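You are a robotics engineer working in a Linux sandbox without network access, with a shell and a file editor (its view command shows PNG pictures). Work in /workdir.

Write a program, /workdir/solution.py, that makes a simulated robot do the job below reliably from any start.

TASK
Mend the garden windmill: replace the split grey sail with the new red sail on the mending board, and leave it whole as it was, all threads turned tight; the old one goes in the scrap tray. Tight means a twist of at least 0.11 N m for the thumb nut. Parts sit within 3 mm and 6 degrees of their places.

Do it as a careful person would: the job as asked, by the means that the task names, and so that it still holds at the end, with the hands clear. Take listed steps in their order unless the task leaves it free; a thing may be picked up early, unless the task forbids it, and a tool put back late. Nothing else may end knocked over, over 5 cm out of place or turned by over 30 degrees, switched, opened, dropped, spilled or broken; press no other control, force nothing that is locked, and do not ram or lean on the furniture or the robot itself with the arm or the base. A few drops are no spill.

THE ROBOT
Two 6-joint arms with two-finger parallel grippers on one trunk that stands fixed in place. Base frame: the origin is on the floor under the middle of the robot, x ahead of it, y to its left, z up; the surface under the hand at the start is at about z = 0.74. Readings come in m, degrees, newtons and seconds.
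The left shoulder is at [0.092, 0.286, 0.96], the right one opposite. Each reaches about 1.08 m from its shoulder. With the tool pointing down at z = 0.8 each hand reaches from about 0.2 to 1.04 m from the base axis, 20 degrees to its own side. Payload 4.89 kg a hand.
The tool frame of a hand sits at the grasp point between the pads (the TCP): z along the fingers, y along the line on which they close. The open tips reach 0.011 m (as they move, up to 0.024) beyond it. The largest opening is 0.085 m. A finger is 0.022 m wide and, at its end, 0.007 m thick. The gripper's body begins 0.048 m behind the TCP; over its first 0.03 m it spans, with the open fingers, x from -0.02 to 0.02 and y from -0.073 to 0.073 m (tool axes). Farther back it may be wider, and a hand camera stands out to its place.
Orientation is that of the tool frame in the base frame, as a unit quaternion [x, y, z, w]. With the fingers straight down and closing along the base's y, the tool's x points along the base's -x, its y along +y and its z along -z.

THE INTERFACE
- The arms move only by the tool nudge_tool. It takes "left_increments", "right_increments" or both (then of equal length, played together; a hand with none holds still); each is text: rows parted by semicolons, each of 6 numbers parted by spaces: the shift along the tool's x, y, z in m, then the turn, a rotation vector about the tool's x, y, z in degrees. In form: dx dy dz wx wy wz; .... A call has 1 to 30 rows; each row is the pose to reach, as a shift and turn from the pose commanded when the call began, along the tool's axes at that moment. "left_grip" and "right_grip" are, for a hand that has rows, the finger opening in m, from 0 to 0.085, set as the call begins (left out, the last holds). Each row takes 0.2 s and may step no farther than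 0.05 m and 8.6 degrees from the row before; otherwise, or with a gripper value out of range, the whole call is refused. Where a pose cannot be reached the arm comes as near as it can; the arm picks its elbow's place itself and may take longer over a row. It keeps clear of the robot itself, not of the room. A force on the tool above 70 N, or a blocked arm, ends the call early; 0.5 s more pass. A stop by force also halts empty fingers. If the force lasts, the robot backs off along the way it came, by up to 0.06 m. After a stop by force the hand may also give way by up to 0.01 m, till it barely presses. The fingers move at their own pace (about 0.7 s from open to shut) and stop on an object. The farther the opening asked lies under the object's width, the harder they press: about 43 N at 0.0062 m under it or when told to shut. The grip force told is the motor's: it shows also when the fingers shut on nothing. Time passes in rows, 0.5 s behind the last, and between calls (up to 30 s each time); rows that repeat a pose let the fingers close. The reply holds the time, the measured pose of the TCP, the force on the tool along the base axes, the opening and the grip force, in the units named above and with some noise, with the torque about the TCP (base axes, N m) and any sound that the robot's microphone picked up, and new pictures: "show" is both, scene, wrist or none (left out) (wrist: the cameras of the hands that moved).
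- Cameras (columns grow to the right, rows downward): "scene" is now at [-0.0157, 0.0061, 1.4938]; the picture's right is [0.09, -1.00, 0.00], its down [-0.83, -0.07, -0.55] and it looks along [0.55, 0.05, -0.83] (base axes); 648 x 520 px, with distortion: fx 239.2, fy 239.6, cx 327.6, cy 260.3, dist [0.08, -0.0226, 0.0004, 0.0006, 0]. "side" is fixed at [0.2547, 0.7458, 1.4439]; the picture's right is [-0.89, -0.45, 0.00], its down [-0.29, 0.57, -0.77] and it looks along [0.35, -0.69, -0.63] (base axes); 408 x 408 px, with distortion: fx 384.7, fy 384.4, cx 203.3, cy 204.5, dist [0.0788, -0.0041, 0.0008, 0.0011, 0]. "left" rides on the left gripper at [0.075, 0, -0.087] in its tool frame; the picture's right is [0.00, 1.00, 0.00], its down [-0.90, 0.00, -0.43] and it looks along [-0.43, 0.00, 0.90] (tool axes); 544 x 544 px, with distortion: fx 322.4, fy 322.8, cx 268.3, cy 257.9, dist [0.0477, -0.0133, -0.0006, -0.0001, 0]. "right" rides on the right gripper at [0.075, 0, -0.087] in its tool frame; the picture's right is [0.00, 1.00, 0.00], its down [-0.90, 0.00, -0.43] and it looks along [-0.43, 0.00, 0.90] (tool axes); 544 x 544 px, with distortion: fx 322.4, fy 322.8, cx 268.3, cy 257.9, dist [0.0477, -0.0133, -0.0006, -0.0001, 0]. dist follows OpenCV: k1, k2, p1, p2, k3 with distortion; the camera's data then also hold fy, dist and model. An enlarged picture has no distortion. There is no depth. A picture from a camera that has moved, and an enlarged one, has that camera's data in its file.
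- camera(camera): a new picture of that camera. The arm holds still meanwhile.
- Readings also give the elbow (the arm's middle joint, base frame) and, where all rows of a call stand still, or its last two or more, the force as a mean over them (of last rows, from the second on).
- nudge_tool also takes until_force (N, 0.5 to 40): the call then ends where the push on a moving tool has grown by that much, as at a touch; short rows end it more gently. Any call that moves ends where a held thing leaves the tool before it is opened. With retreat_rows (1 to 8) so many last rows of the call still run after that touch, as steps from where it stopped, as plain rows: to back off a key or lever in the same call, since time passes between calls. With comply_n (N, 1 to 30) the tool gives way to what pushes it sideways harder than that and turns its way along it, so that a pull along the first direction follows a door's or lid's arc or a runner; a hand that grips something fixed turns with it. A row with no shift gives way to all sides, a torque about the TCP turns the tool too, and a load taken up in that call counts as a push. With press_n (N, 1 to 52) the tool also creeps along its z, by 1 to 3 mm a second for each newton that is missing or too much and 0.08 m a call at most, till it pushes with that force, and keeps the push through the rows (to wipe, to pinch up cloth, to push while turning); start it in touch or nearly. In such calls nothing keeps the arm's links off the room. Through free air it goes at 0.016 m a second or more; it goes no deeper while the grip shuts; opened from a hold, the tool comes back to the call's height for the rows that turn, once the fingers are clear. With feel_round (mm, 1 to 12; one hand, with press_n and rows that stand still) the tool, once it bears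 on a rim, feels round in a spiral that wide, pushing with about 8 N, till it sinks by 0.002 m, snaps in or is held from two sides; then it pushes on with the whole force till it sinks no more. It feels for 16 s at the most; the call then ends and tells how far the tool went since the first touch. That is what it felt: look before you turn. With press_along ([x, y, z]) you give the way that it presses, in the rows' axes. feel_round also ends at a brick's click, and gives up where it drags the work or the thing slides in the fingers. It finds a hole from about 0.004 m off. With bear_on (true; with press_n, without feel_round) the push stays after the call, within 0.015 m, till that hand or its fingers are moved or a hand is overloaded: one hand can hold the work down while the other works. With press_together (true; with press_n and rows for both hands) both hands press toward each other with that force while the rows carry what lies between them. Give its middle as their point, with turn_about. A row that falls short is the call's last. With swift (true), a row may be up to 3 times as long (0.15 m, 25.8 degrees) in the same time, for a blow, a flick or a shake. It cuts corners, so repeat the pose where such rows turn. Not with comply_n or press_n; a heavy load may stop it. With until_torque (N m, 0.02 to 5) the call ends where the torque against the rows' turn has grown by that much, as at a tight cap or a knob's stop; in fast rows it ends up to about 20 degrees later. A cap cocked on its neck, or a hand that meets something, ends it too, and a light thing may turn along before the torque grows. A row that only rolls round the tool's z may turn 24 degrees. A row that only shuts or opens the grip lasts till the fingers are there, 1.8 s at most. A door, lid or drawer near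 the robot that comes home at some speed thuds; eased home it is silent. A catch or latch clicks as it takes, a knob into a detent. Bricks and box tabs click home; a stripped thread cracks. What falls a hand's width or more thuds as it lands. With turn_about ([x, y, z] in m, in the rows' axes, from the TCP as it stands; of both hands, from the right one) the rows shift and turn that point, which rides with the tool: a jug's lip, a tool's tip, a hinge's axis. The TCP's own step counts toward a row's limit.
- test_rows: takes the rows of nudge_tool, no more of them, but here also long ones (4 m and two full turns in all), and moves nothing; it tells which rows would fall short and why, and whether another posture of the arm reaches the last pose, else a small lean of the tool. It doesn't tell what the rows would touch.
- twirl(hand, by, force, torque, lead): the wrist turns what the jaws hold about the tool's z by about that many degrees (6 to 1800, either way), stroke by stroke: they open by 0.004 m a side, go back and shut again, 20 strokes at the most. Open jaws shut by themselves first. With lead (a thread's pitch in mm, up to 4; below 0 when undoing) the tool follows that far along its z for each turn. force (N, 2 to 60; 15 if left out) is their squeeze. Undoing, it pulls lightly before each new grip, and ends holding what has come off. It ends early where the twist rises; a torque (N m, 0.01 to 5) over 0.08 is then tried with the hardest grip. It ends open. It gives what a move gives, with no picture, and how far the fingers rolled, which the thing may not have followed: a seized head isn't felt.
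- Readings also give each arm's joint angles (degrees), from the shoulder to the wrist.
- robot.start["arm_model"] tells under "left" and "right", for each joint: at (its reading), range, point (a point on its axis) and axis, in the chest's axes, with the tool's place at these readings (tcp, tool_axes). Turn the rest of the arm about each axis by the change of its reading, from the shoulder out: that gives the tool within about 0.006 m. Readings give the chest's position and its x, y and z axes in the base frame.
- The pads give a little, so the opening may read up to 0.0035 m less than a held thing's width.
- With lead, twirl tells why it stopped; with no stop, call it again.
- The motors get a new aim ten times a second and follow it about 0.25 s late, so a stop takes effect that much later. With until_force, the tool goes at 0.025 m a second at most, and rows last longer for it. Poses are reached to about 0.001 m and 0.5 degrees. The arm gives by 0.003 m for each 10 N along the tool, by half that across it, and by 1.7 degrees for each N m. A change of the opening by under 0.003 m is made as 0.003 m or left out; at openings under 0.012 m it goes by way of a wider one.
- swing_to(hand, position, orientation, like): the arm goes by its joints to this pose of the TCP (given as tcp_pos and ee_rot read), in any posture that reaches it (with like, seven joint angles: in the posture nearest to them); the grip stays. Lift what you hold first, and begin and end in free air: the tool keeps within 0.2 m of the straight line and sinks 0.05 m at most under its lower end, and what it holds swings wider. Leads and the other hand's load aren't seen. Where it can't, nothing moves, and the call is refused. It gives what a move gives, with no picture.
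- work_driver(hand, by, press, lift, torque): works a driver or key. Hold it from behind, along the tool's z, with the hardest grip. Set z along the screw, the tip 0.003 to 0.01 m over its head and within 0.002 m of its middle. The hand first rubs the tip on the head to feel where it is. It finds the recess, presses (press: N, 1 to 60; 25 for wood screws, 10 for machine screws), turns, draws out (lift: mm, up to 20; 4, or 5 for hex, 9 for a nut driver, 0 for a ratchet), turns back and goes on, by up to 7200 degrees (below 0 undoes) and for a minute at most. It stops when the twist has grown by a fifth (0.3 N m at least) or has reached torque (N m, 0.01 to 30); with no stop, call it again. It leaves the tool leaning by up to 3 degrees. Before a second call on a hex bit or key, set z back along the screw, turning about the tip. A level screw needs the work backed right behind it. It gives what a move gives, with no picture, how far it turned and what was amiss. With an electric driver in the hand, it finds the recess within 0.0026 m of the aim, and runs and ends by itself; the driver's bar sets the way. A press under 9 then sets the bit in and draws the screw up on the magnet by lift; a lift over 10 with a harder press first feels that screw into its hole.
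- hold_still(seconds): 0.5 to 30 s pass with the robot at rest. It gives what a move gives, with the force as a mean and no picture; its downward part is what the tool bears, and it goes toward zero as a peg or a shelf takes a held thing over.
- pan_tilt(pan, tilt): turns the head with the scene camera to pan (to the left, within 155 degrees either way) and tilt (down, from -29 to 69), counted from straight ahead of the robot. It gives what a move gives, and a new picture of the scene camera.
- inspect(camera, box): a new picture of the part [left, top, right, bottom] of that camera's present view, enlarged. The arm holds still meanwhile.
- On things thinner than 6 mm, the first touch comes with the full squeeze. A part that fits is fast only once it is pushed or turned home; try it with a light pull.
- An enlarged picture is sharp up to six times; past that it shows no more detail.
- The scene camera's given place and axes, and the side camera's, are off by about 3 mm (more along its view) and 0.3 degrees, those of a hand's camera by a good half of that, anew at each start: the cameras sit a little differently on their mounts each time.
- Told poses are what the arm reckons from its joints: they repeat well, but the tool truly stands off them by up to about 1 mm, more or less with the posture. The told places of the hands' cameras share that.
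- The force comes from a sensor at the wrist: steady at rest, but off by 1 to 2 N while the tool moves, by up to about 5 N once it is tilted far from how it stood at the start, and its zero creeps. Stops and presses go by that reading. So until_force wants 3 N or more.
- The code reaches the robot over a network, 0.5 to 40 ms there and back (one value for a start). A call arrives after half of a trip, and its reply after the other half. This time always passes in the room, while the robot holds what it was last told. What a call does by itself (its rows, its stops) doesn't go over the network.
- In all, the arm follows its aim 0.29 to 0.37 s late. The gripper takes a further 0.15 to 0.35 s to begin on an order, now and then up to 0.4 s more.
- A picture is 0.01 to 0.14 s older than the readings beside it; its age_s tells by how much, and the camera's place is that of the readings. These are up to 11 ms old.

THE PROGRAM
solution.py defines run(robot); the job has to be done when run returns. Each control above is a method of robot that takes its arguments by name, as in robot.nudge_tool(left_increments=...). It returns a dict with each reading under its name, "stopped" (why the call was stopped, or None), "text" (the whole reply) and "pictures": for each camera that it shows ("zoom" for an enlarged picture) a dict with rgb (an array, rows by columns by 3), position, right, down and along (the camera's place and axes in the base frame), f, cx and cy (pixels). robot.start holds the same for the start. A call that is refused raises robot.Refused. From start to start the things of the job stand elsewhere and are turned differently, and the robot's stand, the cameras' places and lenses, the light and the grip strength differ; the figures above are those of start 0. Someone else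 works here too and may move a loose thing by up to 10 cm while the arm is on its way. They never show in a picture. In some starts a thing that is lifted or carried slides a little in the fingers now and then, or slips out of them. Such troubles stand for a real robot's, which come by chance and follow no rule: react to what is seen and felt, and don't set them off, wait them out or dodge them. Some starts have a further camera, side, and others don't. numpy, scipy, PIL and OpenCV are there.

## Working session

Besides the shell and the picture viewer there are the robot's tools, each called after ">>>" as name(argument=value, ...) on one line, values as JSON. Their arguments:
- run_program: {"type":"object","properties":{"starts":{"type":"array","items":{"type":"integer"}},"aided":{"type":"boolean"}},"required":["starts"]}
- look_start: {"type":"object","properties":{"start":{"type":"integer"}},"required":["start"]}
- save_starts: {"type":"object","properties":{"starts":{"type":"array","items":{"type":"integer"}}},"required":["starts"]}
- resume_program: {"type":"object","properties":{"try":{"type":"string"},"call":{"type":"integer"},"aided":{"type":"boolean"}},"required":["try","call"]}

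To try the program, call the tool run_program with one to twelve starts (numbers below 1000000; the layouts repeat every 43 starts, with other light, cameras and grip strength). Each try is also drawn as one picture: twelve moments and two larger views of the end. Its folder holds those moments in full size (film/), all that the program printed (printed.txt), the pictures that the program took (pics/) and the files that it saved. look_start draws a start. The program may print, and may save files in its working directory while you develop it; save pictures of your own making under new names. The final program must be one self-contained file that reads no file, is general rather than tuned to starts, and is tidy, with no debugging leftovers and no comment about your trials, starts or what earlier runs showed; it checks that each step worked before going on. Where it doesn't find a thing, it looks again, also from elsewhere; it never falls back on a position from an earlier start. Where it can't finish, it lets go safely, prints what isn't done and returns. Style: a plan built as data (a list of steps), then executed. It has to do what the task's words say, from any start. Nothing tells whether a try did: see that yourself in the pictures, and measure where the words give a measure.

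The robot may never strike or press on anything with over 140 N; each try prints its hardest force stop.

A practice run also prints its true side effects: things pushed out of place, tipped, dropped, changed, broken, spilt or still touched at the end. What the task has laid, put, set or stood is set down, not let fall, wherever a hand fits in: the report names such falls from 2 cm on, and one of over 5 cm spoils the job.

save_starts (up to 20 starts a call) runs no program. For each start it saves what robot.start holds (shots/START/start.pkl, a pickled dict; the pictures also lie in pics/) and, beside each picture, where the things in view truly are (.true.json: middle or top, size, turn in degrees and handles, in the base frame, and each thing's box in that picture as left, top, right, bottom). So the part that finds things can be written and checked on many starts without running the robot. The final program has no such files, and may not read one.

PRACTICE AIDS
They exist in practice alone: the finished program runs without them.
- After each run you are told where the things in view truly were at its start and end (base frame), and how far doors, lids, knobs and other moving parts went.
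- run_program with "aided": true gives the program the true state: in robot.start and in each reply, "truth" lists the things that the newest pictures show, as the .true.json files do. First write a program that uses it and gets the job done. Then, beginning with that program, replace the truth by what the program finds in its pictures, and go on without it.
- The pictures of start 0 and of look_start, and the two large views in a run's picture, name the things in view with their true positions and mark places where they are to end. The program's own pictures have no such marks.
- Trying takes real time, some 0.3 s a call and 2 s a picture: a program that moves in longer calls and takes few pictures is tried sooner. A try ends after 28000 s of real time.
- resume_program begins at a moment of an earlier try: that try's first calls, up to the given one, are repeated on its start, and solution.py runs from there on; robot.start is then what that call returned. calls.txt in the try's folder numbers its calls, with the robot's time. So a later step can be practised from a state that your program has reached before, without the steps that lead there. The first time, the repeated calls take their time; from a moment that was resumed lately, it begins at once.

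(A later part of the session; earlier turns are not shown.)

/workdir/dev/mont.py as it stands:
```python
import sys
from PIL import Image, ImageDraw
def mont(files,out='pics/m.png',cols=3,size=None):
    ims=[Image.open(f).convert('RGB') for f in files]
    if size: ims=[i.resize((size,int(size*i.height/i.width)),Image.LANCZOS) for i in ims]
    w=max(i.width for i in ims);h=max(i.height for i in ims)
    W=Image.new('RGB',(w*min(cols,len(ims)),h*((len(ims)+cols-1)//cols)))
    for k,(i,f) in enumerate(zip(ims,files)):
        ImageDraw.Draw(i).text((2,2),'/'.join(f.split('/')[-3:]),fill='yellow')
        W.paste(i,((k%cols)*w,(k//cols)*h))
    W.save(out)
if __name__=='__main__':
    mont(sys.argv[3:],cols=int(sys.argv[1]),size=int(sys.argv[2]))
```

>>> run_program(starts=[84,88,89,92,94,95,97,100,101,105], aided=true)

```text
start 84: the program ran to its end; ended at 807 s after 377 calls; force stops 0; side effects: none; picture: runs/021_start84/film.png
truly, at the start (base frame, m): windmill hub middle [0.56, 0.12, 0.8], turned -45.0 degrees; white sail middle [0.61, 0.069, 0.81], turned -45.0 degrees; red sail middle [0.61, 0.17, 0.81], turned 45.0 degrees; white sail middle [0.51, 0.17, 0.81], turned 135.0 degrees; red sail middle [0.487, -0.152, 0.762], turned -30.0 degrees; yellow face disc middle [0.56, 0.12, 0.831], turned -90.0 degrees; green spacer bead middle [0.56, 0.12, 0.844], turned -90.0 degrees; thumb nut middle [0.56, 0.12, 0.86], turned -90.0 degrees; split grey sail middle [0.51, 0.069, 0.81], turned -135.0 degrees; scrap tray inside top [0.65, -0.125, 0.756], turned -90.0 degrees; scrap tray middle [0.65, -0.125, 0.766], turned -90.0 degrees; mending board middle [0.57, 0.12, 0.758], turned -90.0 degrees; windmill stake middle [0.56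, 0.265, 0.806], turned -90.0 degrees; purple t-shirt middle [0.515, -0.426, 0.766], its own corners (two of the hem, then the upper outer ends) [[0.427, -0.379, 0.742], [0.543, -0.497, 0.742], [0.562, -0.475, 0.756], [0.493, -0.352, 0.741]], the middle of its top edge [0.622, -0.491, 0.748], 20% lying open
truly, at the end (base frame, m): windmill hub middle [0.561, 0.122, 0.8], turned -47.0 degrees; white sail middle [0.609, 0.07, 0.811], turned -47.0 degrees; red sail middle [0.613, 0.17, 0.81], turned 43.0 degrees; white sail middle [0.512, 0.174, 0.81], turned 133.0 degrees; red sail middle [0.509, 0.073, 0.81], turned -137.0 degrees; yellow face disc middle [0.561, 0.122, 0.831], turned -139.0 degrees; green spacer bead middle [0.561, 0.121, 0.844], turned -104.0 degrees; thumb nut middle [0.561, 0.121, 0.86], turned 144.0 degrees; split grey sail middle [0.649, -0.125, 0.765], turned -90.0 degrees; scrap tray inside top [0.65, -0.125, 0.756], turned -90.0 degrees; purple t-shirt middle [0.515, -0.426, 0.766], its own corners (two of the hem, then the upper outer ends) [[0.427, -0.379, 0.742], [0.543, -0.497, 0.742], [0.562, -0.475, 0.756], [0.493, -0.352, 0.741]], the middle of its top edge [0.622, -0.491, 0.748], 20% lying open; yellow duster middle [0.503, -0.715, 0.757], its own corners [[0.52, -0.717, 0.741], [0.481, -0.818, 0.747], [0.524, -0.767, 0.782], [0.543, -0.609, 0.741]], 29% lying open; windmill stake middle [0.561, 0.266, 0.806], turned -90.0 degrees
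drop thumb nut
set the thumb nut aside: the thumb nut has left the fingers
drop green bead
set the green bead aside: the green bead has left the fingers
drop new red sail
fit the new sail: the new red sail has left the fingers
The windmill is mended.

start 88: the program ran to its end; ended at 590 s after 292 calls; force stops 0; side effects: none; picture: runs/021_start88/film.png
truly, at the start (base frame, m): windmill hub middle [0.66, 0.02, 0.8], turned -45.0 degrees; white sail middle [0.71, -0.031, 0.81], turned -45.0 degrees; red sail middle [0.71, 0.07, 0.81], turned 45.0 degrees; white sail middle [0.61, 0.07, 0.81], turned 135.0 degrees; red sail middle [0.523, -0.276, 0.756], turned -175.0 degrees; yellow face disc middle [0.66, 0.02, 0.831], turned -90.0 degrees; green spacer bead middle [0.66, 0.02, 0.844], turned -90.0 degrees; thumb nut middle [0.66, 0.02, 0.86], turned -90.0 degrees; split grey sail middle [0.61, -0.031, 0.81], turned -135.0 degrees; scrap tray inside top [0.75, -0.225, 0.756], turned -90.0 degrees; scrap tray middle [0.75, -0.225, 0.766], turned -90.0 degrees; windmill stake middle [0.66, 0.165, 0.806], turned -90.0 degrees; purple t-shirt middle [0.615, -0.526, 0.766], its own corners (two of the hem, then the upper outer ends) [[0.527, -0.479, 0.742], [0.643, -0.597, 0.742], [0.662, -0.575, 0.756], [0.593, -0.452, 0.741]], the middle of its top edge [0.722, -0.591, 0.748], 20% lying open; mending board middle [0.67, 0.02, 0.758], turned -90.0 degrees
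truly, at the end (base frame, m): windmill hub middle [0.66, 0.021, 0.8], turned -45.0 degrees; white sail middle [0.71, -0.03, 0.81], turned -45.0 degrees; red sail middle [0.711, 0.071, 0.81], turned 45.0 degrees; white sail middle [0.61, 0.071, 0.81], turned 135.0 degrees; red sail middle [0.609, -0.029, 0.81], turned -135.0 degrees; yellow face disc middle [0.737, 0.155, 0.767], turned -138.0 degrees; green spacer bead middle [0.576, 0.199, 0.759], turned -128.0 degrees; thumb nut middle [0.751, 0.19, 0.76], turned 46.0 degrees; split grey sail middle [0.752, -0.225, 0.765], turned -90.0 degrees; scrap tray inside top [0.75, -0.225, 0.756], turned -90.0 degrees; purple t-shirt middle [0.615, -0.526, 0.766], its own corners (two of the hem, then the upper outer ends) [[0.527, -0.479, 0.742], [0.643, -0.597, 0.742], [0.662, -0.575, 0.756], [0.593, -0.452, 0.741]], the middle of its top edge [0.722, -0.591, 0.748], 20% lying open
drop green bead
set the green bead aside: the green bead has left the fingers
drop new red sail
fit the new sail: the new red sail has left the fingers
drop yellow disc
put the yellow disc back: the yellow disc has left the fingers
put the yellow disc back: the left fingers shut to 50 mm instead of 54
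put the yellow disc back: the left fingers shut to 50 mm instead of 54
put the yellow disc back: the left fingers shut to 50 mm instead of 54
put the yellow disc back: the left fingers shut to 51 mm instead of 54
Not done: put the yellow disc back; put the green bead back; start the thumb nut on its thread; turn the thumb nut tight; see that the windmill is whole; see that the split sail lies in the tray; clear the hands

start 89: the program ran to its end; ended at 803 s after 320 calls; force stops 0; side effects: mill split was dropped, not set down; picture: runs/021_start89/film.png
truly, at the start (base frame, m): windmill hub middle [0.66, 0.12, 0.8], turned -45.0 degrees; white sail middle [0.71, 0.069, 0.81], turned -45.0 degrees; red sail middle [0.71, 0.17, 0.81], turned 45.0 degrees; white sail middle [0.61, 0.17, 0.81], turned 135.0 degrees; red sail middle [0.606, -0.188, 0.761], turned -177.0 degrees; yellow face disc middle [0.66, 0.12, 0.831], turned -90.0 degrees; green spacer bead middle [0.66, 0.12, 0.844], turned -90.0 degrees; thumb nut middle [0.66, 0.12, 0.86], turned -90.0 degrees; split grey sail middle [0.61, 0.069, 0.81], turned -135.0 degrees; scrap tray inside top [0.687, -0.088, 0.756], turned -1.0 degrees; windmill stake middle [0.66, 0.265, 0.806], turned -90.0 degrees; mending board middle [0.67, 0.12, 0.758], turned -90.0 degrees; scrap tray middle [0.687, -0.088, 0.766], turned -1.0 degrees; purple t-shirt middle [0.615, -0.426, 0.766], its own corners (two of the hem, then the upper outer ends) [[0.527, -0.379, 0.742], [0.643, -0.497, 0.742], [0.662, -0.475, 0.756], [0.593, -0.352, 0.741]], the middle of its top edge [0.722, -0.491, 0.748], 20% lying open
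truly, at the end (base frame, m): windmill hub middle [0.661, 0.12, 0.8], turned -47.0 degrees; white sail middle [0.709, 0.068, 0.811], turned -47.0 degrees; red sail middle [0.713, 0.169, 0.81], turned 43.0 degrees; white sail middle [0.612, 0.172, 0.81], turned 133.0 degrees; red sail middle [0.608, 0.072, 0.81], turned -137.0 degrees; yellow face disc middle [0.727, 0.261, 0.767], turned -137.0 degrees; green spacer bead middle [0.575, 0.298, 0.759], turned -136.0 degrees; thumb nut middle [0.752, 0.292, 0.76], turned 44.0 degrees; split grey sail middle [0.661, -0.086, 0.766], turned -162.0 degrees; scrap tray inside top [0.687, -0.088, 0.756], turned -1.0 degrees; purple t-shirt middle [0.615, -0.426, 0.766], its own corners (two of the hem, then the upper outer ends) [[0.527, -0.379, 0.742], [0.643, -0.497, 0.742], [0.662, -0.475, 0.756], [0.593, -0.352, 0.741]], the middle of its top edge [0.722, -0.491, 0.748], 20% lying open; yellow duster middle [0.603, -0.715, 0.757], its own corners [[0.62, -0.717, 0.741], [0.581, -0.818, 0.747], [0.624, -0.767, 0.782], [0.643, -0.609, 0.741]], 29% lying open
drop split grey sail
put the split sail in the scrap tray: the split grey sail has left the fingers
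drop new red sail
fit the new sail: the new red sail has left the fingers
fit the new sail: no hand can take hold of the new red sail
fit the new sail: no hand can take hold of the new red sail
drop yellow disc
put the yellow disc back: the yellow disc has left the fingers
put the yellow disc back: the left fingers shut to 50 mm instead of 54
put the yellow disc back: the left fingers shut to 50 mm instead of 54
put the yellow disc back: the left fingers shut to 50 mm instead of 54
put the yellow disc back: the left fingers shut to 50 mm instead of 54
Not done: put the yellow disc back; put the green bead back; start the thumb nut on its thread; turn the thumb nut tight; see that the windmill is whole; see that the split sail lies in the tray; clear the hands

start 92: the program ran to its end; ended at 552 s after 206 calls; force stops 0; side effects: none; picture: runs/021_start92/film.png
truly, at the start (base frame, m): windmill hub middle [0.61, 0.17, 0.8], turned -45.0 degrees; white sail middle [0.66, 0.119, 0.81], turned -45.0 degrees; red sail middle [0.66, 0.22, 0.81], turned 45.0 degrees; white sail middle [0.56, 0.22, 0.81], turned 135.0 degrees; red sail middle [0.484, -0.065, 0.762], turned -39.0 degrees; yellow face disc middle [0.61, 0.17, 0.831], turned -90.0 degrees; green spacer bead middle [0.61, 0.17, 0.844], turned -90.0 degrees; thumb nut middle [0.61, 0.17, 0.86], turned -90.0 degrees; split grey sail middle [0.56, 0.119, 0.81], turned -135.0 degrees; scrap tray inside top [0.649, -0.01, 0.756], turned -72.0 degrees; windmill stake middle [0.61, 0.315, 0.806], turned -90.0 degrees; scrap tray middle [0.649, -0.01, 0.766], turned -72.0 degrees; mending board middle [0.62, 0.17, 0.758], turned -90.0 degrees; windmill leaflet middle [0.952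, 0.271, 0.873], turned -79.0 degrees
truly, at the end (base frame, m): windmill hub middle [0.61, 0.17, 0.8], turned -45.0 degrees; white sail middle [0.66, 0.119, 0.811], turned -45.0 degrees; red sail middle [0.66, 0.22, 0.811], turned 45.0 degrees; white sail middle [0.559, 0.22, 0.811], turned 135.0 degrees; red sail middle [0.484, -0.066, 0.762], turned -39.0 degrees; yellow face disc middle [0.61, 0.17, 0.831], turned -90.0 degrees; green spacer bead middle [0.61, 0.17, 0.844], turned -90.0 degrees; thumb nut middle [0.606, 0.286, 0.778], turned -69.0 degrees; split grey sail middle [0.559, 0.12, 0.81], turned -135.0 degrees; scrap tray inside top [0.649, -0.01, 0.756], turned -72.0 degrees; purple t-shirt middle [0.565, -0.376, 0.766], its own corners (two of the hem, then the upper outer ends) [[0.477, -0.329, 0.742], [0.593, -0.447, 0.742], [0.612, -0.425, 0.756], [0.543, -0.302, 0.741]], the middle of its top edge [0.672, -0.441, 0.748], 20% lying open; yellow duster middle [0.553, -0.665, 0.757], its own corners [[0.57, -0.667, 0.741], [0.531, -0.768, 0.747], [0.574, -0.717, 0.782], [0.593, -0.559, 0.741]], 29% lying open; windmill stake middle [0.61, 0.315, 0.806], turned -90.0 degrees
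drop thumb nut
set the thumb nut aside: the thumb nut has left the fingers
set the thumb nut aside: the thumb nut is no longer where it was
set the thumb nut aside: the thumb nut is no longer where it was
set the thumb nut aside: the thumb nut is no longer where it was
set the thumb nut aside: the thumb nut is no longer where it was
Not done: set the thumb nut aside; set the green bead aside; set the yellow disc aside; put the split sail in the scrap tray; fit the new sail; put the yellow disc back; put the green bead back; start the thumb nut on its thread; turn the thumb nut tight; see that the windmill is whole; see that the split sail lies in the tray; clear the hands

start 94: the program ran to its end; ended at 703 s after 343 calls; force stops 0; side effects: none; picture: runs/021_start94/film.png
truly, at the start (base frame, m): windmill hub middle [0.66, 0.12, 0.8], turned -45.0 degrees; white sail middle [0.71, 0.069, 0.81], turned -45.0 degrees; red sail middle [0.71, 0.17, 0.81], turned 45.0 degrees; white sail middle [0.61, 0.17, 0.81], turned 135.0 degrees; red sail middle [0.499, 0.039, 0.752], turned -90.0 degrees; yellow face disc middle [0.66, 0.12, 0.831], turned -90.0 degrees; green spacer bead middle [0.66, 0.12, 0.844], turned -90.0 degrees; thumb nut middle [0.66, 0.12, 0.86], turned -90.0 degrees; split grey sail middle [0.61, 0.069, 0.81], turned -135.0 degrees; scrap tray inside top [0.712, -0.016, 0.756], turned -23.0 degrees; windmill stake middle [0.66, 0.265, 0.806], turned -90.0 degrees; scrap tray middle [0.712, -0.016, 0.766], turned -23.0 degrees; mending board middle [0.67, 0.12, 0.758], turned -90.0 degrees
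truly, at the end (base frame, m): windmill hub middle [0.659, 0.122, 0.8], turned -48.0 degrees; white sail middle [0.706, 0.069, 0.811], turned -48.0 degrees; red sail middle [0.712, 0.17, 0.81], turned 42.0 degrees; white sail middle [0.612, 0.176, 0.81], turned 131.0 degrees; red sail middle [0.606, 0.075, 0.81], turned -138.0 degrees; yellow face disc middle [0.659, 0.122, 0.831], turned -120.0 degrees; green spacer bead middle [0.659, 0.122, 0.844], turned -116.0 degrees; thumb nut middle [0.659, 0.122, 0.86], turned -132.0 degrees; split grey sail middle [0.711, -0.016, 0.765], turned 157.0 degrees; scrap tray inside top [0.712, -0.016, 0.756], turned -23.0 degrees; purple t-shirt middle [0.615, -0.426, 0.766], its own corners (two of the hem, then the upper outer ends) [[0.527, -0.379, 0.742], [0.643, -0.497, 0.742], [0.662, -0.475, 0.756], [0.593, -0.352, 0.741]], the middle of its top edge [0.722, -0.491, 0.748], 20% lying open; yellow duster middle [0.603, -0.715, 0.757], its own corners [[0.62, -0.717, 0.741], [0.581, -0.818, 0.747], [0.624, -0.767, 0.782], [0.643, -0.609, 0.741]], 29% lying open
drop green bead
set the green bead aside: the green bead has left the fingers
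drop yellow disc
set the yellow disc aside: the yellow disc has left the fingers
drop green bead
put the green bead back: the green bead has left the fingers
The windmill is mended.

start 95: the program ran to its end; ended at 546 s after 249 calls; force stops 0; side effects: none; picture: runs/021_start95/film.png
truly, at the start (base frame, m): windmill hub middle [0.61, 0.12, 0.8], turned -45.0 degrees; white sail middle [0.66, 0.069, 0.81], turned -45.0 degrees; red sail middle [0.66, 0.17, 0.81], turned 45.0 degrees; white sail middle [0.56, 0.17, 0.81], turned 135.0 degrees; red sail middle [0.46, -0.157, 0.755], turned 60.0 degrees; yellow face disc middle [0.61, 0.12, 0.831], turned -90.0 degrees; green spacer bead middle [0.61, 0.12, 0.844], turned -90.0 degrees; thumb nut middle [0.61, 0.12, 0.86], turned -90.0 degrees; split grey sail middle [0.56, 0.069, 0.81], turned -135.0 degrees; scrap tray inside top [0.649, -0.085, 0.756], turned 125.0 degrees; scrap tray middle [0.649, -0.085, 0.766], turned 125.0 degrees; windmill stake middle [0.61, 0.265, 0.806], turned -90.0 degrees; purple t-shirt middle [0.565, -0.426, 0.766], its own corners (two of the hem, then the upper outer ends) [[0.477, -0.379, 0.742], [0.593, -0.497, 0.742], [0.612, -0.475, 0.756], [0.543, -0.352, 0.741]], the middle of its top edge [0.672, -0.491, 0.748], 20% lying open; mending board middle [0.62, 0.12, 0.758], turned -90.0 degrees; windmill leaflet middle [0.947, 0.178, 0.873], turned -88.0 degrees
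truly, at the end (base frame, m): windmill hub middle [0.61, 0.121, 0.8], turned -45.0 degrees; white sail middle [0.661, 0.07, 0.811], turned -45.0 degrees; red sail middle [0.661, 0.171, 0.81], turned 45.0 degrees; white sail middle [0.56, 0.171, 0.81], turned 135.0 degrees; red sail middle [0.56, 0.07, 0.81], turned -135.0 degrees; yellow face disc middle [0.7, -0.009, 0.777], turned -36.0 degrees; green spacer bead middle [0.525, 0.299, 0.759], turned -142.0 degrees; thumb nut middle [0.701, 0.29, 0.76], turned 45.0 degrees; split grey sail middle [0.65, -0.087, 0.765], turned -55.0 degrees; scrap tray inside top [0.649, -0.085, 0.756], turned 125.0 degrees; purple t-shirt middle [0.565, -0.426, 0.766], its own corners (two of the hem, then the upper outer ends) [[0.477, -0.379, 0.742], [0.593, -0.497, 0.742], [0.612, -0.475, 0.756], [0.543, -0.352, 0.741]], the middle of its top edge [0.672, -0.491, 0.748], 20% lying open; yellow duster middle [0.553, -0.715, 0.757], its own corners [[0.57, -0.717, 0.741], [0.531, -0.818, 0.747], [0.574, -0.767, 0.782], [0.593, -0.609, 0.741]], 29% lying open
drop yellow disc
put the yellow disc back: the yellow disc has left the fingers
put the yellow disc back: the left fingers shut to 50 mm instead of 54
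put the yellow disc back: the left fingers shut to 50 mm instead of 54
put the yellow disc back: the left fingers shut to 50 mm instead of 54
put the yellow disc back: the left fingers shut to 50 mm instead of 54
Not done: put the yellow disc back; put the green bead back; start the thumb nut on its thread; turn the thumb nut tight; see that the windmill is whole; see that the split sail lies in the tray; clear the hands

start 97: the program ran to its end; ended at 752 s after 376 calls; force stops 0; side effects: none; picture: runs/021_start97/film.png
truly, at the start (base frame, m): windmill hub middle [0.61, 0.02, 0.8], turned -45.0 degrees; white sail middle [0.66, -0.031, 0.81], turned -45.0 degrees; red sail middle [0.66, 0.07, 0.81], turned 45.0 degrees; white sail middle [0.56, 0.07, 0.81], turned 135.0 degrees; red sail middle [0.444, -0.276, 0.751], turned -86.0 degrees; yellow face disc middle [0.61, 0.02, 0.831], turned -90.0 degrees; green spacer bead middle [0.61, 0.02, 0.844], turned -90.0 degrees; thumb nut middle [0.61, 0.02, 0.86], turned -90.0 degrees; split grey sail middle [0.56, -0.031, 0.81], turned -135.0 degrees; scrap tray inside top [0.645, -0.18, 0.756], turned -93.0 degrees; scrap tray middle [0.645, -0.18, 0.766], turned -93.0 degrees; windmill stake middle [0.61, 0.165, 0.806], turned -90.0 degrees; mending board middle [0.62, 0.02, 0.758], turned -90.0 degrees; purple t-shirt middle [0.565, -0.526, 0.766], its own corners (two of the hem, then the upper outer ends) [[0.477, -0.479, 0.742], [0.593, -0.597, 0.742], [0.612, -0.575, 0.756], [0.543, -0.452, 0.741]], the middle of its top edge [0.672, -0.591, 0.748], 20% lying open
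truly, at the end (base frame, m): windmill hub middle [0.611, 0.021, 0.8], turned -45.0 degrees; white sail middle [0.661, -0.029, 0.811], turned -45.0 degrees; red sail middle [0.661, 0.072, 0.81], turned 45.0 degrees; white sail middle [0.56, 0.072, 0.81], turned 135.0 degrees; red sail middle [0.561, -0.03, 0.81], turned -135.0 degrees; yellow face disc middle [0.61, 0.021, 0.831], turned -128.0 degrees; green spacer bead middle [0.611, 0.021, 0.844], turned -114.0 degrees; thumb nut middle [0.61, 0.021, 0.86], turned -173.0 degrees; split grey sail middle [0.645, -0.179, 0.765], turned -93.0 degrees; scrap tray inside top [0.645, -0.18, 0.756], turned -93.0 degrees; purple t-shirt middle [0.565, -0.526, 0.766], its own corners (two of the hem, then the upper outer ends) [[0.477, -0.479, 0.742], [0.593, -0.597, 0.742], [0.612, -0.575, 0.756], [0.543, -0.452, 0.741]], the middle of its top edge [0.672, -0.591, 0.748], 20% lying open
drop yellow disc
set the yellow disc aside: the yellow disc has left the fingers
set the yellow disc aside: the yellow disc is no longer where it was
set the yellow disc aside: the left fingers shut to 51 mm instead of 54
drop yellow disc
put the yellow disc back: the yellow disc has left the fingers
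drop green bead
put the green bead back: the green bead has left the fingers
The windmill is mended.

start 100: the program ran to its end; ended at 652 s after 322 calls; force stops 0; side effects: mill split was dropped, not set down; picture: runs/021_start100/film.png
truly, at the start (base frame, m): windmill hub middle [0.61, 0.02, 0.8], turned -45.0 degrees; white sail middle [0.66, -0.031, 0.81], turned -45.0 degrees; red sail middle [0.66, 0.07, 0.81], turned 45.0 degrees; white sail middle [0.56, 0.07, 0.81], turned 135.0 degrees; red sail middle [0.473, -0.289, 0.758], turned -107.0 degrees; yellow face disc middle [0.61, 0.02, 0.831], turned -90.0 degrees; green spacer bead middle [0.61, 0.02, 0.844], turned -90.0 degrees; thumb nut middle [0.61, 0.02, 0.86], turned -90.0 degrees; split grey sail middle [0.56, -0.031, 0.81], turned -135.0 degrees; scrap tray inside top [0.659, -0.192, 0.756], turned -96.0 degrees; scrap tray middle [0.659, -0.192, 0.766], turned -96.0 degrees; windmill stake middle [0.61, 0.165, 0.806], turned -90.0 degrees; mending board middle [0.62, 0.02, 0.758], turned -90.0 degrees; windmill leaflet middle [0.952, 0.138, 0.873], turned -101.0 degrees; purple t-shirt middle [0.565, -0.526, 0.766], its own corners (two of the hem, then the upper outer ends) [[0.477, -0.479, 0.742], [0.593, -0.597, 0.742], [0.612, -0.575, 0.756], [0.543, -0.452, 0.741]], the middle of its top edge [0.672, -0.591, 0.748], 20% lying open; folded purple t-shirt middle [0.861, -0.533, 0.771], turned -89.0 degrees
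truly, at the end (base frame, m): windmill hub middle [0.611, 0.019, 0.8], turned -45.0 degrees; white sail middle [0.662, -0.031, 0.811], turned -45.0 degrees; red sail middle [0.661, 0.07, 0.81], turned 45.0 degrees; white sail middle [0.561, 0.069, 0.81], turned 135.0 degrees; red sail middle [0.561, -0.031, 0.81], turned -135.0 degrees; yellow face disc middle [0.611, 0.019, 0.831], turned -150.0 degrees; green spacer bead middle [0.611, 0.019, 0.844], turned 98.0 degrees; thumb nut middle [0.611, 0.019, 0.86], turned 140.0 degrees; split grey sail middle [0.678, -0.189, 0.769], turned 97.0 degrees; scrap tray inside top [0.659, -0.192, 0.756], turned -96.0 degrees; purple t-shirt middle [0.565, -0.526, 0.766], its own corners (two of the hem, then the upper outer ends) [[0.477, -0.479, 0.742], [0.593, -0.597, 0.742], [0.612, -0.575, 0.756], [0.543, -0.452, 0.741]], the middle of its top edge [0.672, -0.591, 0.748], 20% lying open
drop green bead
set the green bead aside: the green bead has left the fingers
drop yellow disc
set the yellow disc aside: the yellow disc has left the fingers
drop split grey sail
put the split sail in the scrap tray: the split grey sail has left the fingers
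The windmill is mended.

start 101: the program ran to its end; ended at 780 s after 386 calls; force stops 0; side effects: none; picture: runs/021_start101/film.png
truly, at the start (base frame, m): windmill hub middle [0.61, 0.12, 0.8], turned -45.0 degrees; white sail middle [0.66, 0.069, 0.81], turned -45.0 degrees; red sail middle [0.66, 0.17, 0.81], turned 45.0 degrees; white sail middle [0.56, 0.17, 0.81], turned 135.0 degrees; red sail middle [0.446, 0.008, 0.752], turned -84.0 degrees; yellow face disc middle [0.61, 0.12, 0.831], turned -90.0 degrees; green spacer bead middle [0.61, 0.12, 0.844], turned -90.0 degrees; thumb nut middle [0.61, 0.12, 0.86], turned -90.0 degrees; split grey sail middle [0.56, 0.069, 0.81], turned -135.0 degrees; scrap tray inside top [0.657, -0.089, 0.756], turned 100.0 degrees; scrap tray middle [0.657, -0.089, 0.766], turned 100.0 degrees; mending board middle [0.62, 0.12, 0.758], turned -90.0 degrees; windmill stake middle [0.61, 0.265, 0.806], turned -90.0 degrees
truly, at the end (base frame, m): windmill hub middle [0.612, 0.12, 0.8], turned -45.0 degrees; white sail middle [0.662, 0.069, 0.81], turned -45.0 degrees; red sail middle [0.663, 0.17, 0.81], turned 45.0 degrees; white sail middle [0.562, 0.17, 0.81], turned 135.0 degrees; red sail middle [0.561, 0.07, 0.81], turned -135.0 degrees; yellow face disc middle [0.611, 0.12, 0.831], turned -120.0 degrees; green spacer bead middle [0.611, 0.119, 0.844], turned -139.0 degrees; thumb nut middle [0.611, 0.12, 0.86], turned -83.0 degrees; split grey sail middle [0.659, -0.091, 0.765], turned -82.0 degrees; scrap tray inside top [0.657, -0.089, 0.756], turned 100.0 degrees; purple t-shirt middle [0.565, -0.426, 0.766], its own corners (two of the hem, then the upper outer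 ends) [[0.477, -0.379, 0.742], [0.593, -0.497, 0.742], [0.612, -0.475, 0.756], [0.543, -0.352, 0.741]], the middle of its top edge [0.672, -0.491, 0.748], 20% lying open; yellow duster middle [0.553, -0.715, 0.757], its own corners [[0.57, -0.717, 0.741], [0.531, -0.818, 0.747], [0.574, -0.767, 0.782], [0.593, -0.609, 0.741]], 29% lying open
drop thumb nut
set the thumb nut aside: the thumb nut has left the fingers
drop yellow disc
set the yellow disc aside: the yellow disc has left the fingers
set the yellow disc aside: the left fingers shut to 50 mm instead of 54
put the yellow disc back: the yellow disc has left the fingers
drop thumb nut
start the thumb nut on its thread: the thumb nut has left the fingers
The windmill is mended.

start 105: the program ran to its end; ended at 1072 s after 475 calls; force stops 0; side effects: none; picture: runs/021_start105/film.png
truly, at the start (base frame, m): windmill hub middle [0.61, 0.02, 0.8], turned -45.0 degrees; white sail middle [0.66, -0.031, 0.81], turned -45.0 degrees; red sail middle [0.66, 0.07, 0.81], turned 45.0 degrees; white sail middle [0.56, 0.07, 0.81], turned 135.0 degrees; red sail middle [0.53, -0.292, 0.759], turned -47.0 degrees; yellow face disc middle [0.61, 0.02, 0.831], turned -90.0 degrees; green spacer bead middle [0.61, 0.02, 0.844], turned -90.0 degrees; thumb nut middle [0.61, 0.02, 0.86], turned -90.0 degrees; split grey sail middle [0.56, -0.031, 0.81], turned -135.0 degrees; scrap tray inside top [0.7, -0.225, 0.756], turned -90.0 degrees; scrap tray middle [0.7, -0.225, 0.766], turned -90.0 degrees; windmill stake middle [0.61, 0.165, 0.806], turned -90.0 degrees; purple t-shirt middle [0.565, -0.526, 0.766], its own corners (two of the hem, then the upper outer ends) [[0.477, -0.479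, 0.742], [0.593, -0.597, 0.742], [0.612, -0.575, 0.756], [0.543, -0.452, 0.741]], the middle of its top edge [0.672, -0.591, 0.748], 20% lying open; mending board middle [0.62, 0.02, 0.758], turned -90.0 degrees; folded purple t-shirt middle [0.861, -0.533, 0.771], turned -89.0 degrees; folded purple t-shirt middle [0.859, -0.541, 0.75], turned -91.0 degrees
truly, at the end (base frame, m): windmill hub middle [0.611, 0.021, 0.8], turned -101.0 degrees; white sail middle [0.597, -0.049, 0.811], turned -101.0 degrees; red sail middle [0.681, 0.007, 0.811], turned -11.0 degrees; white sail middle [0.624, 0.091, 0.811], turned 79.0 degrees; red sail middle [0.541, 0.035, 0.811], turned 169.0 degrees; yellow face disc middle [0.611, 0.02, 0.831], turned -142.0 degrees; green spacer bead middle [0.611, 0.02, 0.844], turned -118.0 degrees; thumb nut middle [0.611, 0.02, 0.859], turned 3.0 degrees; split grey sail middle [0.701, -0.226, 0.765], turned -91.0 degrees; scrap tray inside top [0.7, -0.225, 0.756], turned -90.0 degrees; purple t-shirt middle [0.565, -0.526, 0.766], its own corners (two of the hem, then the upper outer ends) [[0.477, -0.479, 0.742], [0.593, -0.597, 0.742], [0.612, -0.575, 0.756], [0.543, -0.452, 0.741]], the middle of its top edge [0.672, -0.591, 0.748], 20% lying open
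drop green bead
set the green bead aside: the green bead has left the fingers
drop thumb nut
start the thumb nut on its thread: the thumb nut has left the fingers
turn the thumb nut tight: the nut does not get tight
turn the thumb nut tight: the windmill is no longer where it was
turn the thumb nut tight: the nut is not on its stud
turn the thumb nut tight: the nut does not get tight
turn the thumb nut tight: the windmill is no longer where it was
Not done: turn the thumb nut tight; see that the windmill is whole; see that the split sail lies in the tray; clear the hands
```

```bash
cd /workdir; echo DISC; grep -h -A1 "grip': 0.0475" runs/021*/log.txt | grep -o " g [0-9.]* " | sort | uniq -c | tr '\n' ' '; echo; awk '/FORCED DROP yellow/{f=1} f' runs/021_start88/log.txt | grep -v "agree\|hold_" | sed -n '5,16p' | cut -c1-190; echo; awk '/FORCED DROP thumb/{f=1} f' runs/021_start92/log.txt | grep "SET\|agree.*recheck" | head -8 | cut -c1-170
```

```text
DISC
      1  g 47.2        5  g 47.5        4  g 47.6        1  g 47.7        1  g 48.0        1  g 49.9       14  g 50.0        3  g 50.3        3  g 50.4        5  g 50.5        1  g 50.7        1  g 50.8        1  g 51.6        2  g 52.0        1  g 52.3        2  g 52.4        1  g 52.8        1  g 53.2        7  g 53.5        7  g 53.6        1  g 54.0  
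  #230 t460 nudge l r4  p [733.1 131.6 934.1] f [ 0.   0.6 -0.9] mz 0.01 g 60.4 j6 5.2  
STEP put the yellow disc back call 231 clock 460.7 real 581
  #232 t464 nudge l r15  p [ 469.9  549.7 1080.8] f [ 0.3  0.5 -0.9] mz 0.02 g 60.4 j6 -35.7  
  #234 t470 nudge l r15 {'grip': 0.085} p [736.7 185.7 897.2] f [0.3 0.4 0. ] mz 0.05 g 85.1 j6 -73.1  
  #236 t474 nudge l r19 {'grip': 0.085} p [717.9 134.3 896.6] f [ 0.2  0.8 -0.3] mz 0.02 g 85.1 j6 51.4  
    SET yellow disc <- confirm [737.13 155.4  766.35] [-39.9   7.9  19.7] err [ 0.13  0.4  -0.65] d [   5.35   25.63 -119.76] 
  #238 t481 nudge l r10 {'grip': 0.066} p [734.7 148.7 830.3] f [0.7 0.5 0.2] mz 0.03 g 66.3 j6 84.7  
    SET yellow disc <- recheck [736.83 155.47 766.35] [-38.5   7.9  19.7] err [-0.17  0.47 -0.65] d [-0.35  0.09  0.  ] 
    SET yellow disc <- lose [736.83 155.47 766.35] [-38.5   7.9  19.7] err [-0.17  0.47 -0.65] d [0. 0. 0.] 
  #240 t482 nudge l r3  p [735.7 151.3 807.3] f [0.4 0.4 0. ] mz 0.0 g 66.3 j6 85.5  
  #241 t484 nudge l r6 {'until_force': 6} p [735.6 153.2 785.8] f [0.6 0.7 0.2] mz 0.04 g 66.3 j6 85.4  
  #242 t486 nudge l r3 {'grip': 0.0475} p [735.6 153.2 785.8] f [0.83 0.45 0.16] mz 0.04 g 50.0 j6 85.9  

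    SET thumb nut <- lose [646.36 239.54 890.29] [-26.7  -0.3  -0.3] err [ 40.36 -46.46 112.29] d [0. 0. 0.] 
    SET thumb nut <- confirm [714.9  -82.32 765.54] [ 3.5  0.5 89.6] err [ 108.9  -368.32  -12.46] d [  67.98 -313.21 -116.21] 
     agree 0.19 [117] <- recheck
     agree 0.24 [117] <- recheck
    SET thumb nut <- lose [714.9  -82.32 765.54] [ 3.5  0.5 89.6] err [ 108.9  -368.32  -12.46] d [0. 0. 0.] 
    SET thumb nut <- confirm [632.19  99.91 823.36] [112.3  39.8  70.1] err [  26.19 -186.09   45.36] d [-88.95 168.85  55.63] 
     agree 0.12 [135] <- recheck
     agree 0.12 [135] <- recheck
```

```bash
cd /workdir && awk '/FORCED DROP thumb/{f=1} f' runs/021_start105/log.txt | grep -v "agree\|hold_" | awk '/SET thumb nut <- confirm/{g=1} g' | grep -n "SET\|STEP\|TROU\|STOP" | head -40 | cut -c1-200
```

```text
1:    SET thumb nut <- confirm [705.72 193.33 756.87] [ 8.6 -0.5 -0.7] err [-0.28  0.33 -3.13] d [  95.93  172.53 -133.46] 
3:    SET thumb nut <- recheck [705.41 193.41 756.87] [ 7.7 -0.5 -0.7] err [-0.59  0.41 -3.13] d [-0.32  0.08 -0.  ] 
4:    SET thumb nut <- lose [705.41 193.41 756.87] [ 7.7 -0.5 -0.7] err [-0.59  0.41 -3.13] d [0. 0. 0.] 
8:    SET thumb nut <- seize [705.59 193.3  756.96] [ 7.7 -0.4 -0.8] err [-0.41  0.3  -3.04] d [ 0.17 -0.13  0.08] inhand [ 0.    0.   31.44] [ 0.  -0.  22.5]
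11:    SET thumb nut <- see_held [705.61 193.15 796.27] [ 8.  -0.3 -0.1] err [-0.39  0.15 -3.73] d [-0.11  0.05 -0.49] inhand [ 0.13  0.03 31.93] [ 0.7  0.2 22.8]
13:    SET windmill <- recheck [609.84  20.22 799.83] [-134.5    0.     0. ] err [-0.16  0.22 -0.17] d [-0.5  -0.23 -0.  ] 
15:    SET thumb nut <- see_held [609.89  19.62 879.66] [135.6  -0.    0.1] err [-0.11 -0.38 -4.34] d [-0.01 -0.2  -0.3 ] inhand [ 0.31  0.12 32.24] [ 0.6  0.4 22.8]
17:  #262 t505 nudge l r15 {'until_force': 4.0} p [609.8  20.6 877.9] f [ 0.  -0.4  1.2] mz 0.01 g 29.7 j6 137.8 STOP 15 (left hand): touch 
23:    SET thumb nut <- release [609.89  20.11 853.96] [-144.4   -0.     0.1] err [-0.11  0.11 -4.04] d [0. 0. 0.] 
26:STEP turn the thumb nut tight call 270 clock 522.3 real 672
29:    SET windmill <- recheck [609.74  20.2  799.83] [-136.7    0.     0. ] err [-0.26  0.2  -0.17] d [-0.1  -0.01  0.  ] 
30:    SET thumb nut <- reach_nut [609.74  20.2  854.3 ] [-145.1    0.     0. ] err [-0.26  0.2  -4.7 ] d [-0.   -0.    0.34] 
114:TROUBLE Trouble('the nut does not get tight') 
117:STEP turn the thumb nut tight call 360 clock 775.5 real 1169
119:    SET windmill <- lose [609.74  20.2  799.83] [-136.7    0.     0. ] err [-1.26 -0.8  -0.17] d [0. 0. 0.] 
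120:TROUBLE Trouble('the windmill is no longer where it was') 
124:    SET windmill <- find_windmill [610.68  20.88 799.83] [-168.9   -0.     0. ] err [-0.32 -0.12 -0.17] d [ 0.94  0.67 -0.  ] 
125:STEP turn the thumb nut tight call 368 clock 789.0 real 1186
127:    SET windmill <- recheck [610.31  20.57 799.83] [-168.4   -0.     0. ] err [-0.69 -0.43 -0.17] d [-0.37 -0.31  0.  ] 
128:    SET thumb nut <- lose [610.31  20.57 838.66] [ 0.3  0.  -0. ] err [ -0.69   0.57 -20.34] d [0. 0. 0.] 
129:TROUBLE Trouble('the nut is not on its stud') 
132:STEP turn the thumb nut tight call 374 clock 803.5 real 1196
136:    SET thumb nut <- confirm [610.37  20.42 855.12] [-13.7  -0.2   0.2] err [-0.63  0.42 -3.88] d [ 0.1  -0.12 16.45] 
137:    SET thumb nut <- confirm [610.37  20.42 855.12] [-13.7  -0.2   0.2] err [-0.63  0.42 -3.88] d [0. 0. 0.] 
140:    SET windmill <- recheck [610.19  20.52 799.83] [-168.4    0.     0. ] err [-0.81 -0.48 -0.17] d [-0.12 -0.05  0.  ] 
141:    SET thumb nut <- reach_nut [610.19  20.52 854.37] [-14.5  -0.   -0. ] err [-0.81  0.52 -4.63] d [-0.   -0.   -0.74] 
222:  #463 t1054 nudge l r20 {'until_torque': 0.06} p [610.   20.6 860.2] f [-0.1 -0.3  0.9] mz -0.02 g 30.7 j6 5.7 STOP 16 (left hand): the torque grew by the amount asked; the commanded pose is now 
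228:TROUBLE Trouble('the nut does not get tight') 
231:STEP turn the thumb nut tight call 472 clock 1065.9 real 1670
233:    SET windmill <- lose [610.19  20.52 799.83] [-168.4    0.     0. ] err [-0.81 -0.48 -0.17] d [0. 0. 0.] 
234:TROUBLE Trouble('the windmill is no longer where it was') 
```

```bash
cd /workdir && awk '/FORCED DROP thumb/{f=1} f' runs/021_start92/log.txt | grep "SET\|agree\|TROU" | awk '{ if ($1=="agree") {k=$3 $4; if (k!=p) printf "\n%s: ", k; p=k; printf "%s ", $2} else {printf "\n%s", substr($0,1,130); p=""} }' | head -42; awk '/FORCED DROP thumb/{f=1} f' runs/021_start105/log.txt | grep "SET\|agree\|TROU" | awk '{ if ($1=="agree") {k=$3 $4; if (k!=p) printf "\n%s: ", k; p=k; printf "%s ", $2} else {printf "\n%s", substr($0,1,130); p=""} }' | head -12; ls runs/021_start92/fit_0[789]* runs/021_start92/fit_1[01]* | xargs -n1 basename | tr '\n' ' '
```

```text
    SET thumb nut <- lose [646.36 239.54 890.29] [-26.7  -0.3  -0.3] err [ 40.36 -46.46 112.29] d [0. 0. 0.] 
TROUBLE Trouble('the thumb nut has left the fingers') 
[78]<-: 0.81 0.89 0.73 0.81 0.82 0.82 0.79 0.76 
[80,82]: 0.00 0.00 0.09 0.13 0.00 0.00 0.00 0.00 
[78]<-: 0.83 0.80 0.84 0.65 0.72 0.76 0.65 0.77 
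[84,86]: 0.08 0.12 0.07 0.07 0.18 0.14 0.17 0.12 
[87]<-: 0.74 0.72 0.68 0.88 0.86 0.80 0.82 0.81 0.99 1.00 0.99 0.66 0.67 0.52 0.52 0.78 
[89,91]: 0.12 0.17 0.16 0.11 0.15 0.08 0.11 0.11 
[93]<-: 0.47 0.51 0.53 0.59 0.60 0.20 0.55 0.49 0.67 0.87 0.67 0.58 0.44 0.55 0.60 0.50 
[95,97]: 0.03 0.17 0.20 0.03 0.02 0.10 0.08 0.02 
[99]<-: 0.97 0.28 0.34 0.29 0.41 0.24 0.40 0.35 
[101,103]: 0.09 0.08 0.10 0.09 0.04 0.11 0.06 0.08 
[99]<-: 0.71 0.47 0.78 0.56 0.89 0.75 0.49 0.45 
[105,107]: 0.14 0.11 0.01 0.15 0.10 0.08 0.12 0.03 
[110]<-: 0.52 0.63 0.65 0.47 0.82 0.81 0.50 0.77 
[112,114]: 0.53 0.54 0.54 0.46 0.51 0.46 0.50 0.52 
    SET thumb nut <- confirm [714.9  -82.32 765.54] [ 3.5  0.5 89.6] err [ 108.9  -368.32  -12.46] d [  67.98 -313.21 -116.21] 
[117]<-: 0.19 0.24 
    SET thumb nut <- lose [714.9  -82.32 765.54] [ 3.5  0.5 89.6] err [ 108.9  -368.32  -12.46] d [0. 0. 0.] 
TROUBLE Trouble('the thumb nut is no longer where it was') 
[123]<-: 0.61 0.63 0.41 0.65 0.78 0.66 0.64 0.45 
[125,127]: 0.02 0.23 0.00 0.03 0.02 0.03 0.36 0.04 
[123]<-: 0.52 0.40 0.58 0.73 0.55 0.61 0.56 0.52 
[130,132]: 0.50 0.46 0.36 0.47 0.33 0.53 0.48 0.42 
    SET thumb nut <- confirm [632.19  99.91 823.36] [112.3  39.8  70.1] err [  26.19 -186.09   45.36] d [-88.95 168.85  55.63] 
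[135]<-: 0.12 0.12 
    SET thumb nut <- lose [632.19  99.91 823.36] [112.3  39.8  70.1] err [  26.19 -186.09   45.36] d [0. 0. 0.] 
TROUBLE Trouble('the thumb nut is no longer where it was') 
[141]<-: 0.65 0.81 0.84 0.68 0.85 0.72 0.82 0.72 
[143,145]: 0.17 0.13 0.08 0.12 0.10 0.10 0.12 0.06 
[141]<-: 0.57 0.52 0.55 0.53 0.54 0.48 0.60 0.55 
[146]<-: 0.87 0.99 0.86 0.84 0.84 0.87 0.79 0.80 
[148,150]: 0.07 0.06 0.08 0.06 0.10 0.08 0.08 0.09 
[152,154]: 0.00 0.38 0.05 0.17 0.26 0.16 0.08 0.37 
[156,158]: 0.00 0.00 0.00 0.00 0.00 0.00 0.09 0.00 
[146]<-: 0.99 0.98 0.98 0.88 0.68 0.86 0.82 0.87 
[160]<-: 0.49 0.49 0.65 0.75 0.45 0.57 0.65 0.38 
[163,165]: 0.58 0.51 0.56 0.54 0.64 0.56 0.60 0.57 
    SET thumb nut <- confirm [697.24  61.11 763.47] [178.1  36.7  95.4] err [  91.24 -224.89  -14.53] d [ 71.06 -42.55 -57.  ] 
[168]<-: 0.21 0.22 
    SET thumb nut <- lose [697.24  61.11 763.47] [178.1  36.7  95.4] err [  91.24 -224.89  -14.53] d [0. 0. 0.] 

    SET thumb nut <- lose [609.86  20.68 890.33] [135.6  -0.   -0.2] err [ -96.14 -172.32  130.33] d [0. 0. 0.] 
TROUBLE Trouble('the thumb nut has left the fingers') 
[240,242]: 0.19 0.19 0.33 0.33 0.19 0.16 0.19 0.12 
[244]<-: 0.96 0.95 0.96 0.96 0.83 0.70 0.86 0.84 
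[246,248]: 0.88 0.88 0.83 0.83 0.88 0.83 0.52 0.51 
    SET thumb nut <- confirm [705.72 193.33 756.87] [ 8.6 -0.5 -0.7] err [-0.28  0.33 -3.13] d [  95.93  172.53 -133.46] 
[250]<-: 0.79 
    SET thumb nut <- recheck [705.41 193.41 756.87] [ 7.7 -0.5 -0.7] err [-0.59  0.41 -3.13] d [-0.32  0.08 -0.  ] 
    SET thumb nut <- lose [705.41 193.41 756.87] [ 7.7 -0.5 -0.7] err [-0.59  0.41 -3.13] d [0. 0. 0.] 
    SET thumb nut <- seize [705.59 193.3  756.96] [ 7.7 -0.4 -0.8] err [-0.41  0.3  -3.04] d [ 0.17 -0.13  0.08] inhand [ 0.    0.
[256]<-: 0.94 
fit_078_0.jpg fit_080_0.jpg fit_082_0.jpg fit_084_0.jpg fit_086_0.jpg fit_087_0.jpg fit_089_0.jpg fit_091_0.jpg fit_093_0.jpg fit_095_0.jpg fit_097_0.jpg fit_099_0.jpg fit_101_0.jpg fit_103_0.jpg fit_105_0.jpg fit_107_0.jpg fit_110_0.jpg fit_112_0.jpg fit_114_0.jpg fit_117_0.jpg 
```

```bash
cd /workdir && python3 dev/mont.py 3 400 runs/021_start92/fit_078_0.jpg runs/021_start92/fit_087_0.jpg runs/021_start92/fit_093_0.jpg runs/021_start92/fit_099_0.jpg runs/021_start92/fit_112_0.jpg runs/021_start105/fit_246_0.jpg
```

```text
(no output)
```

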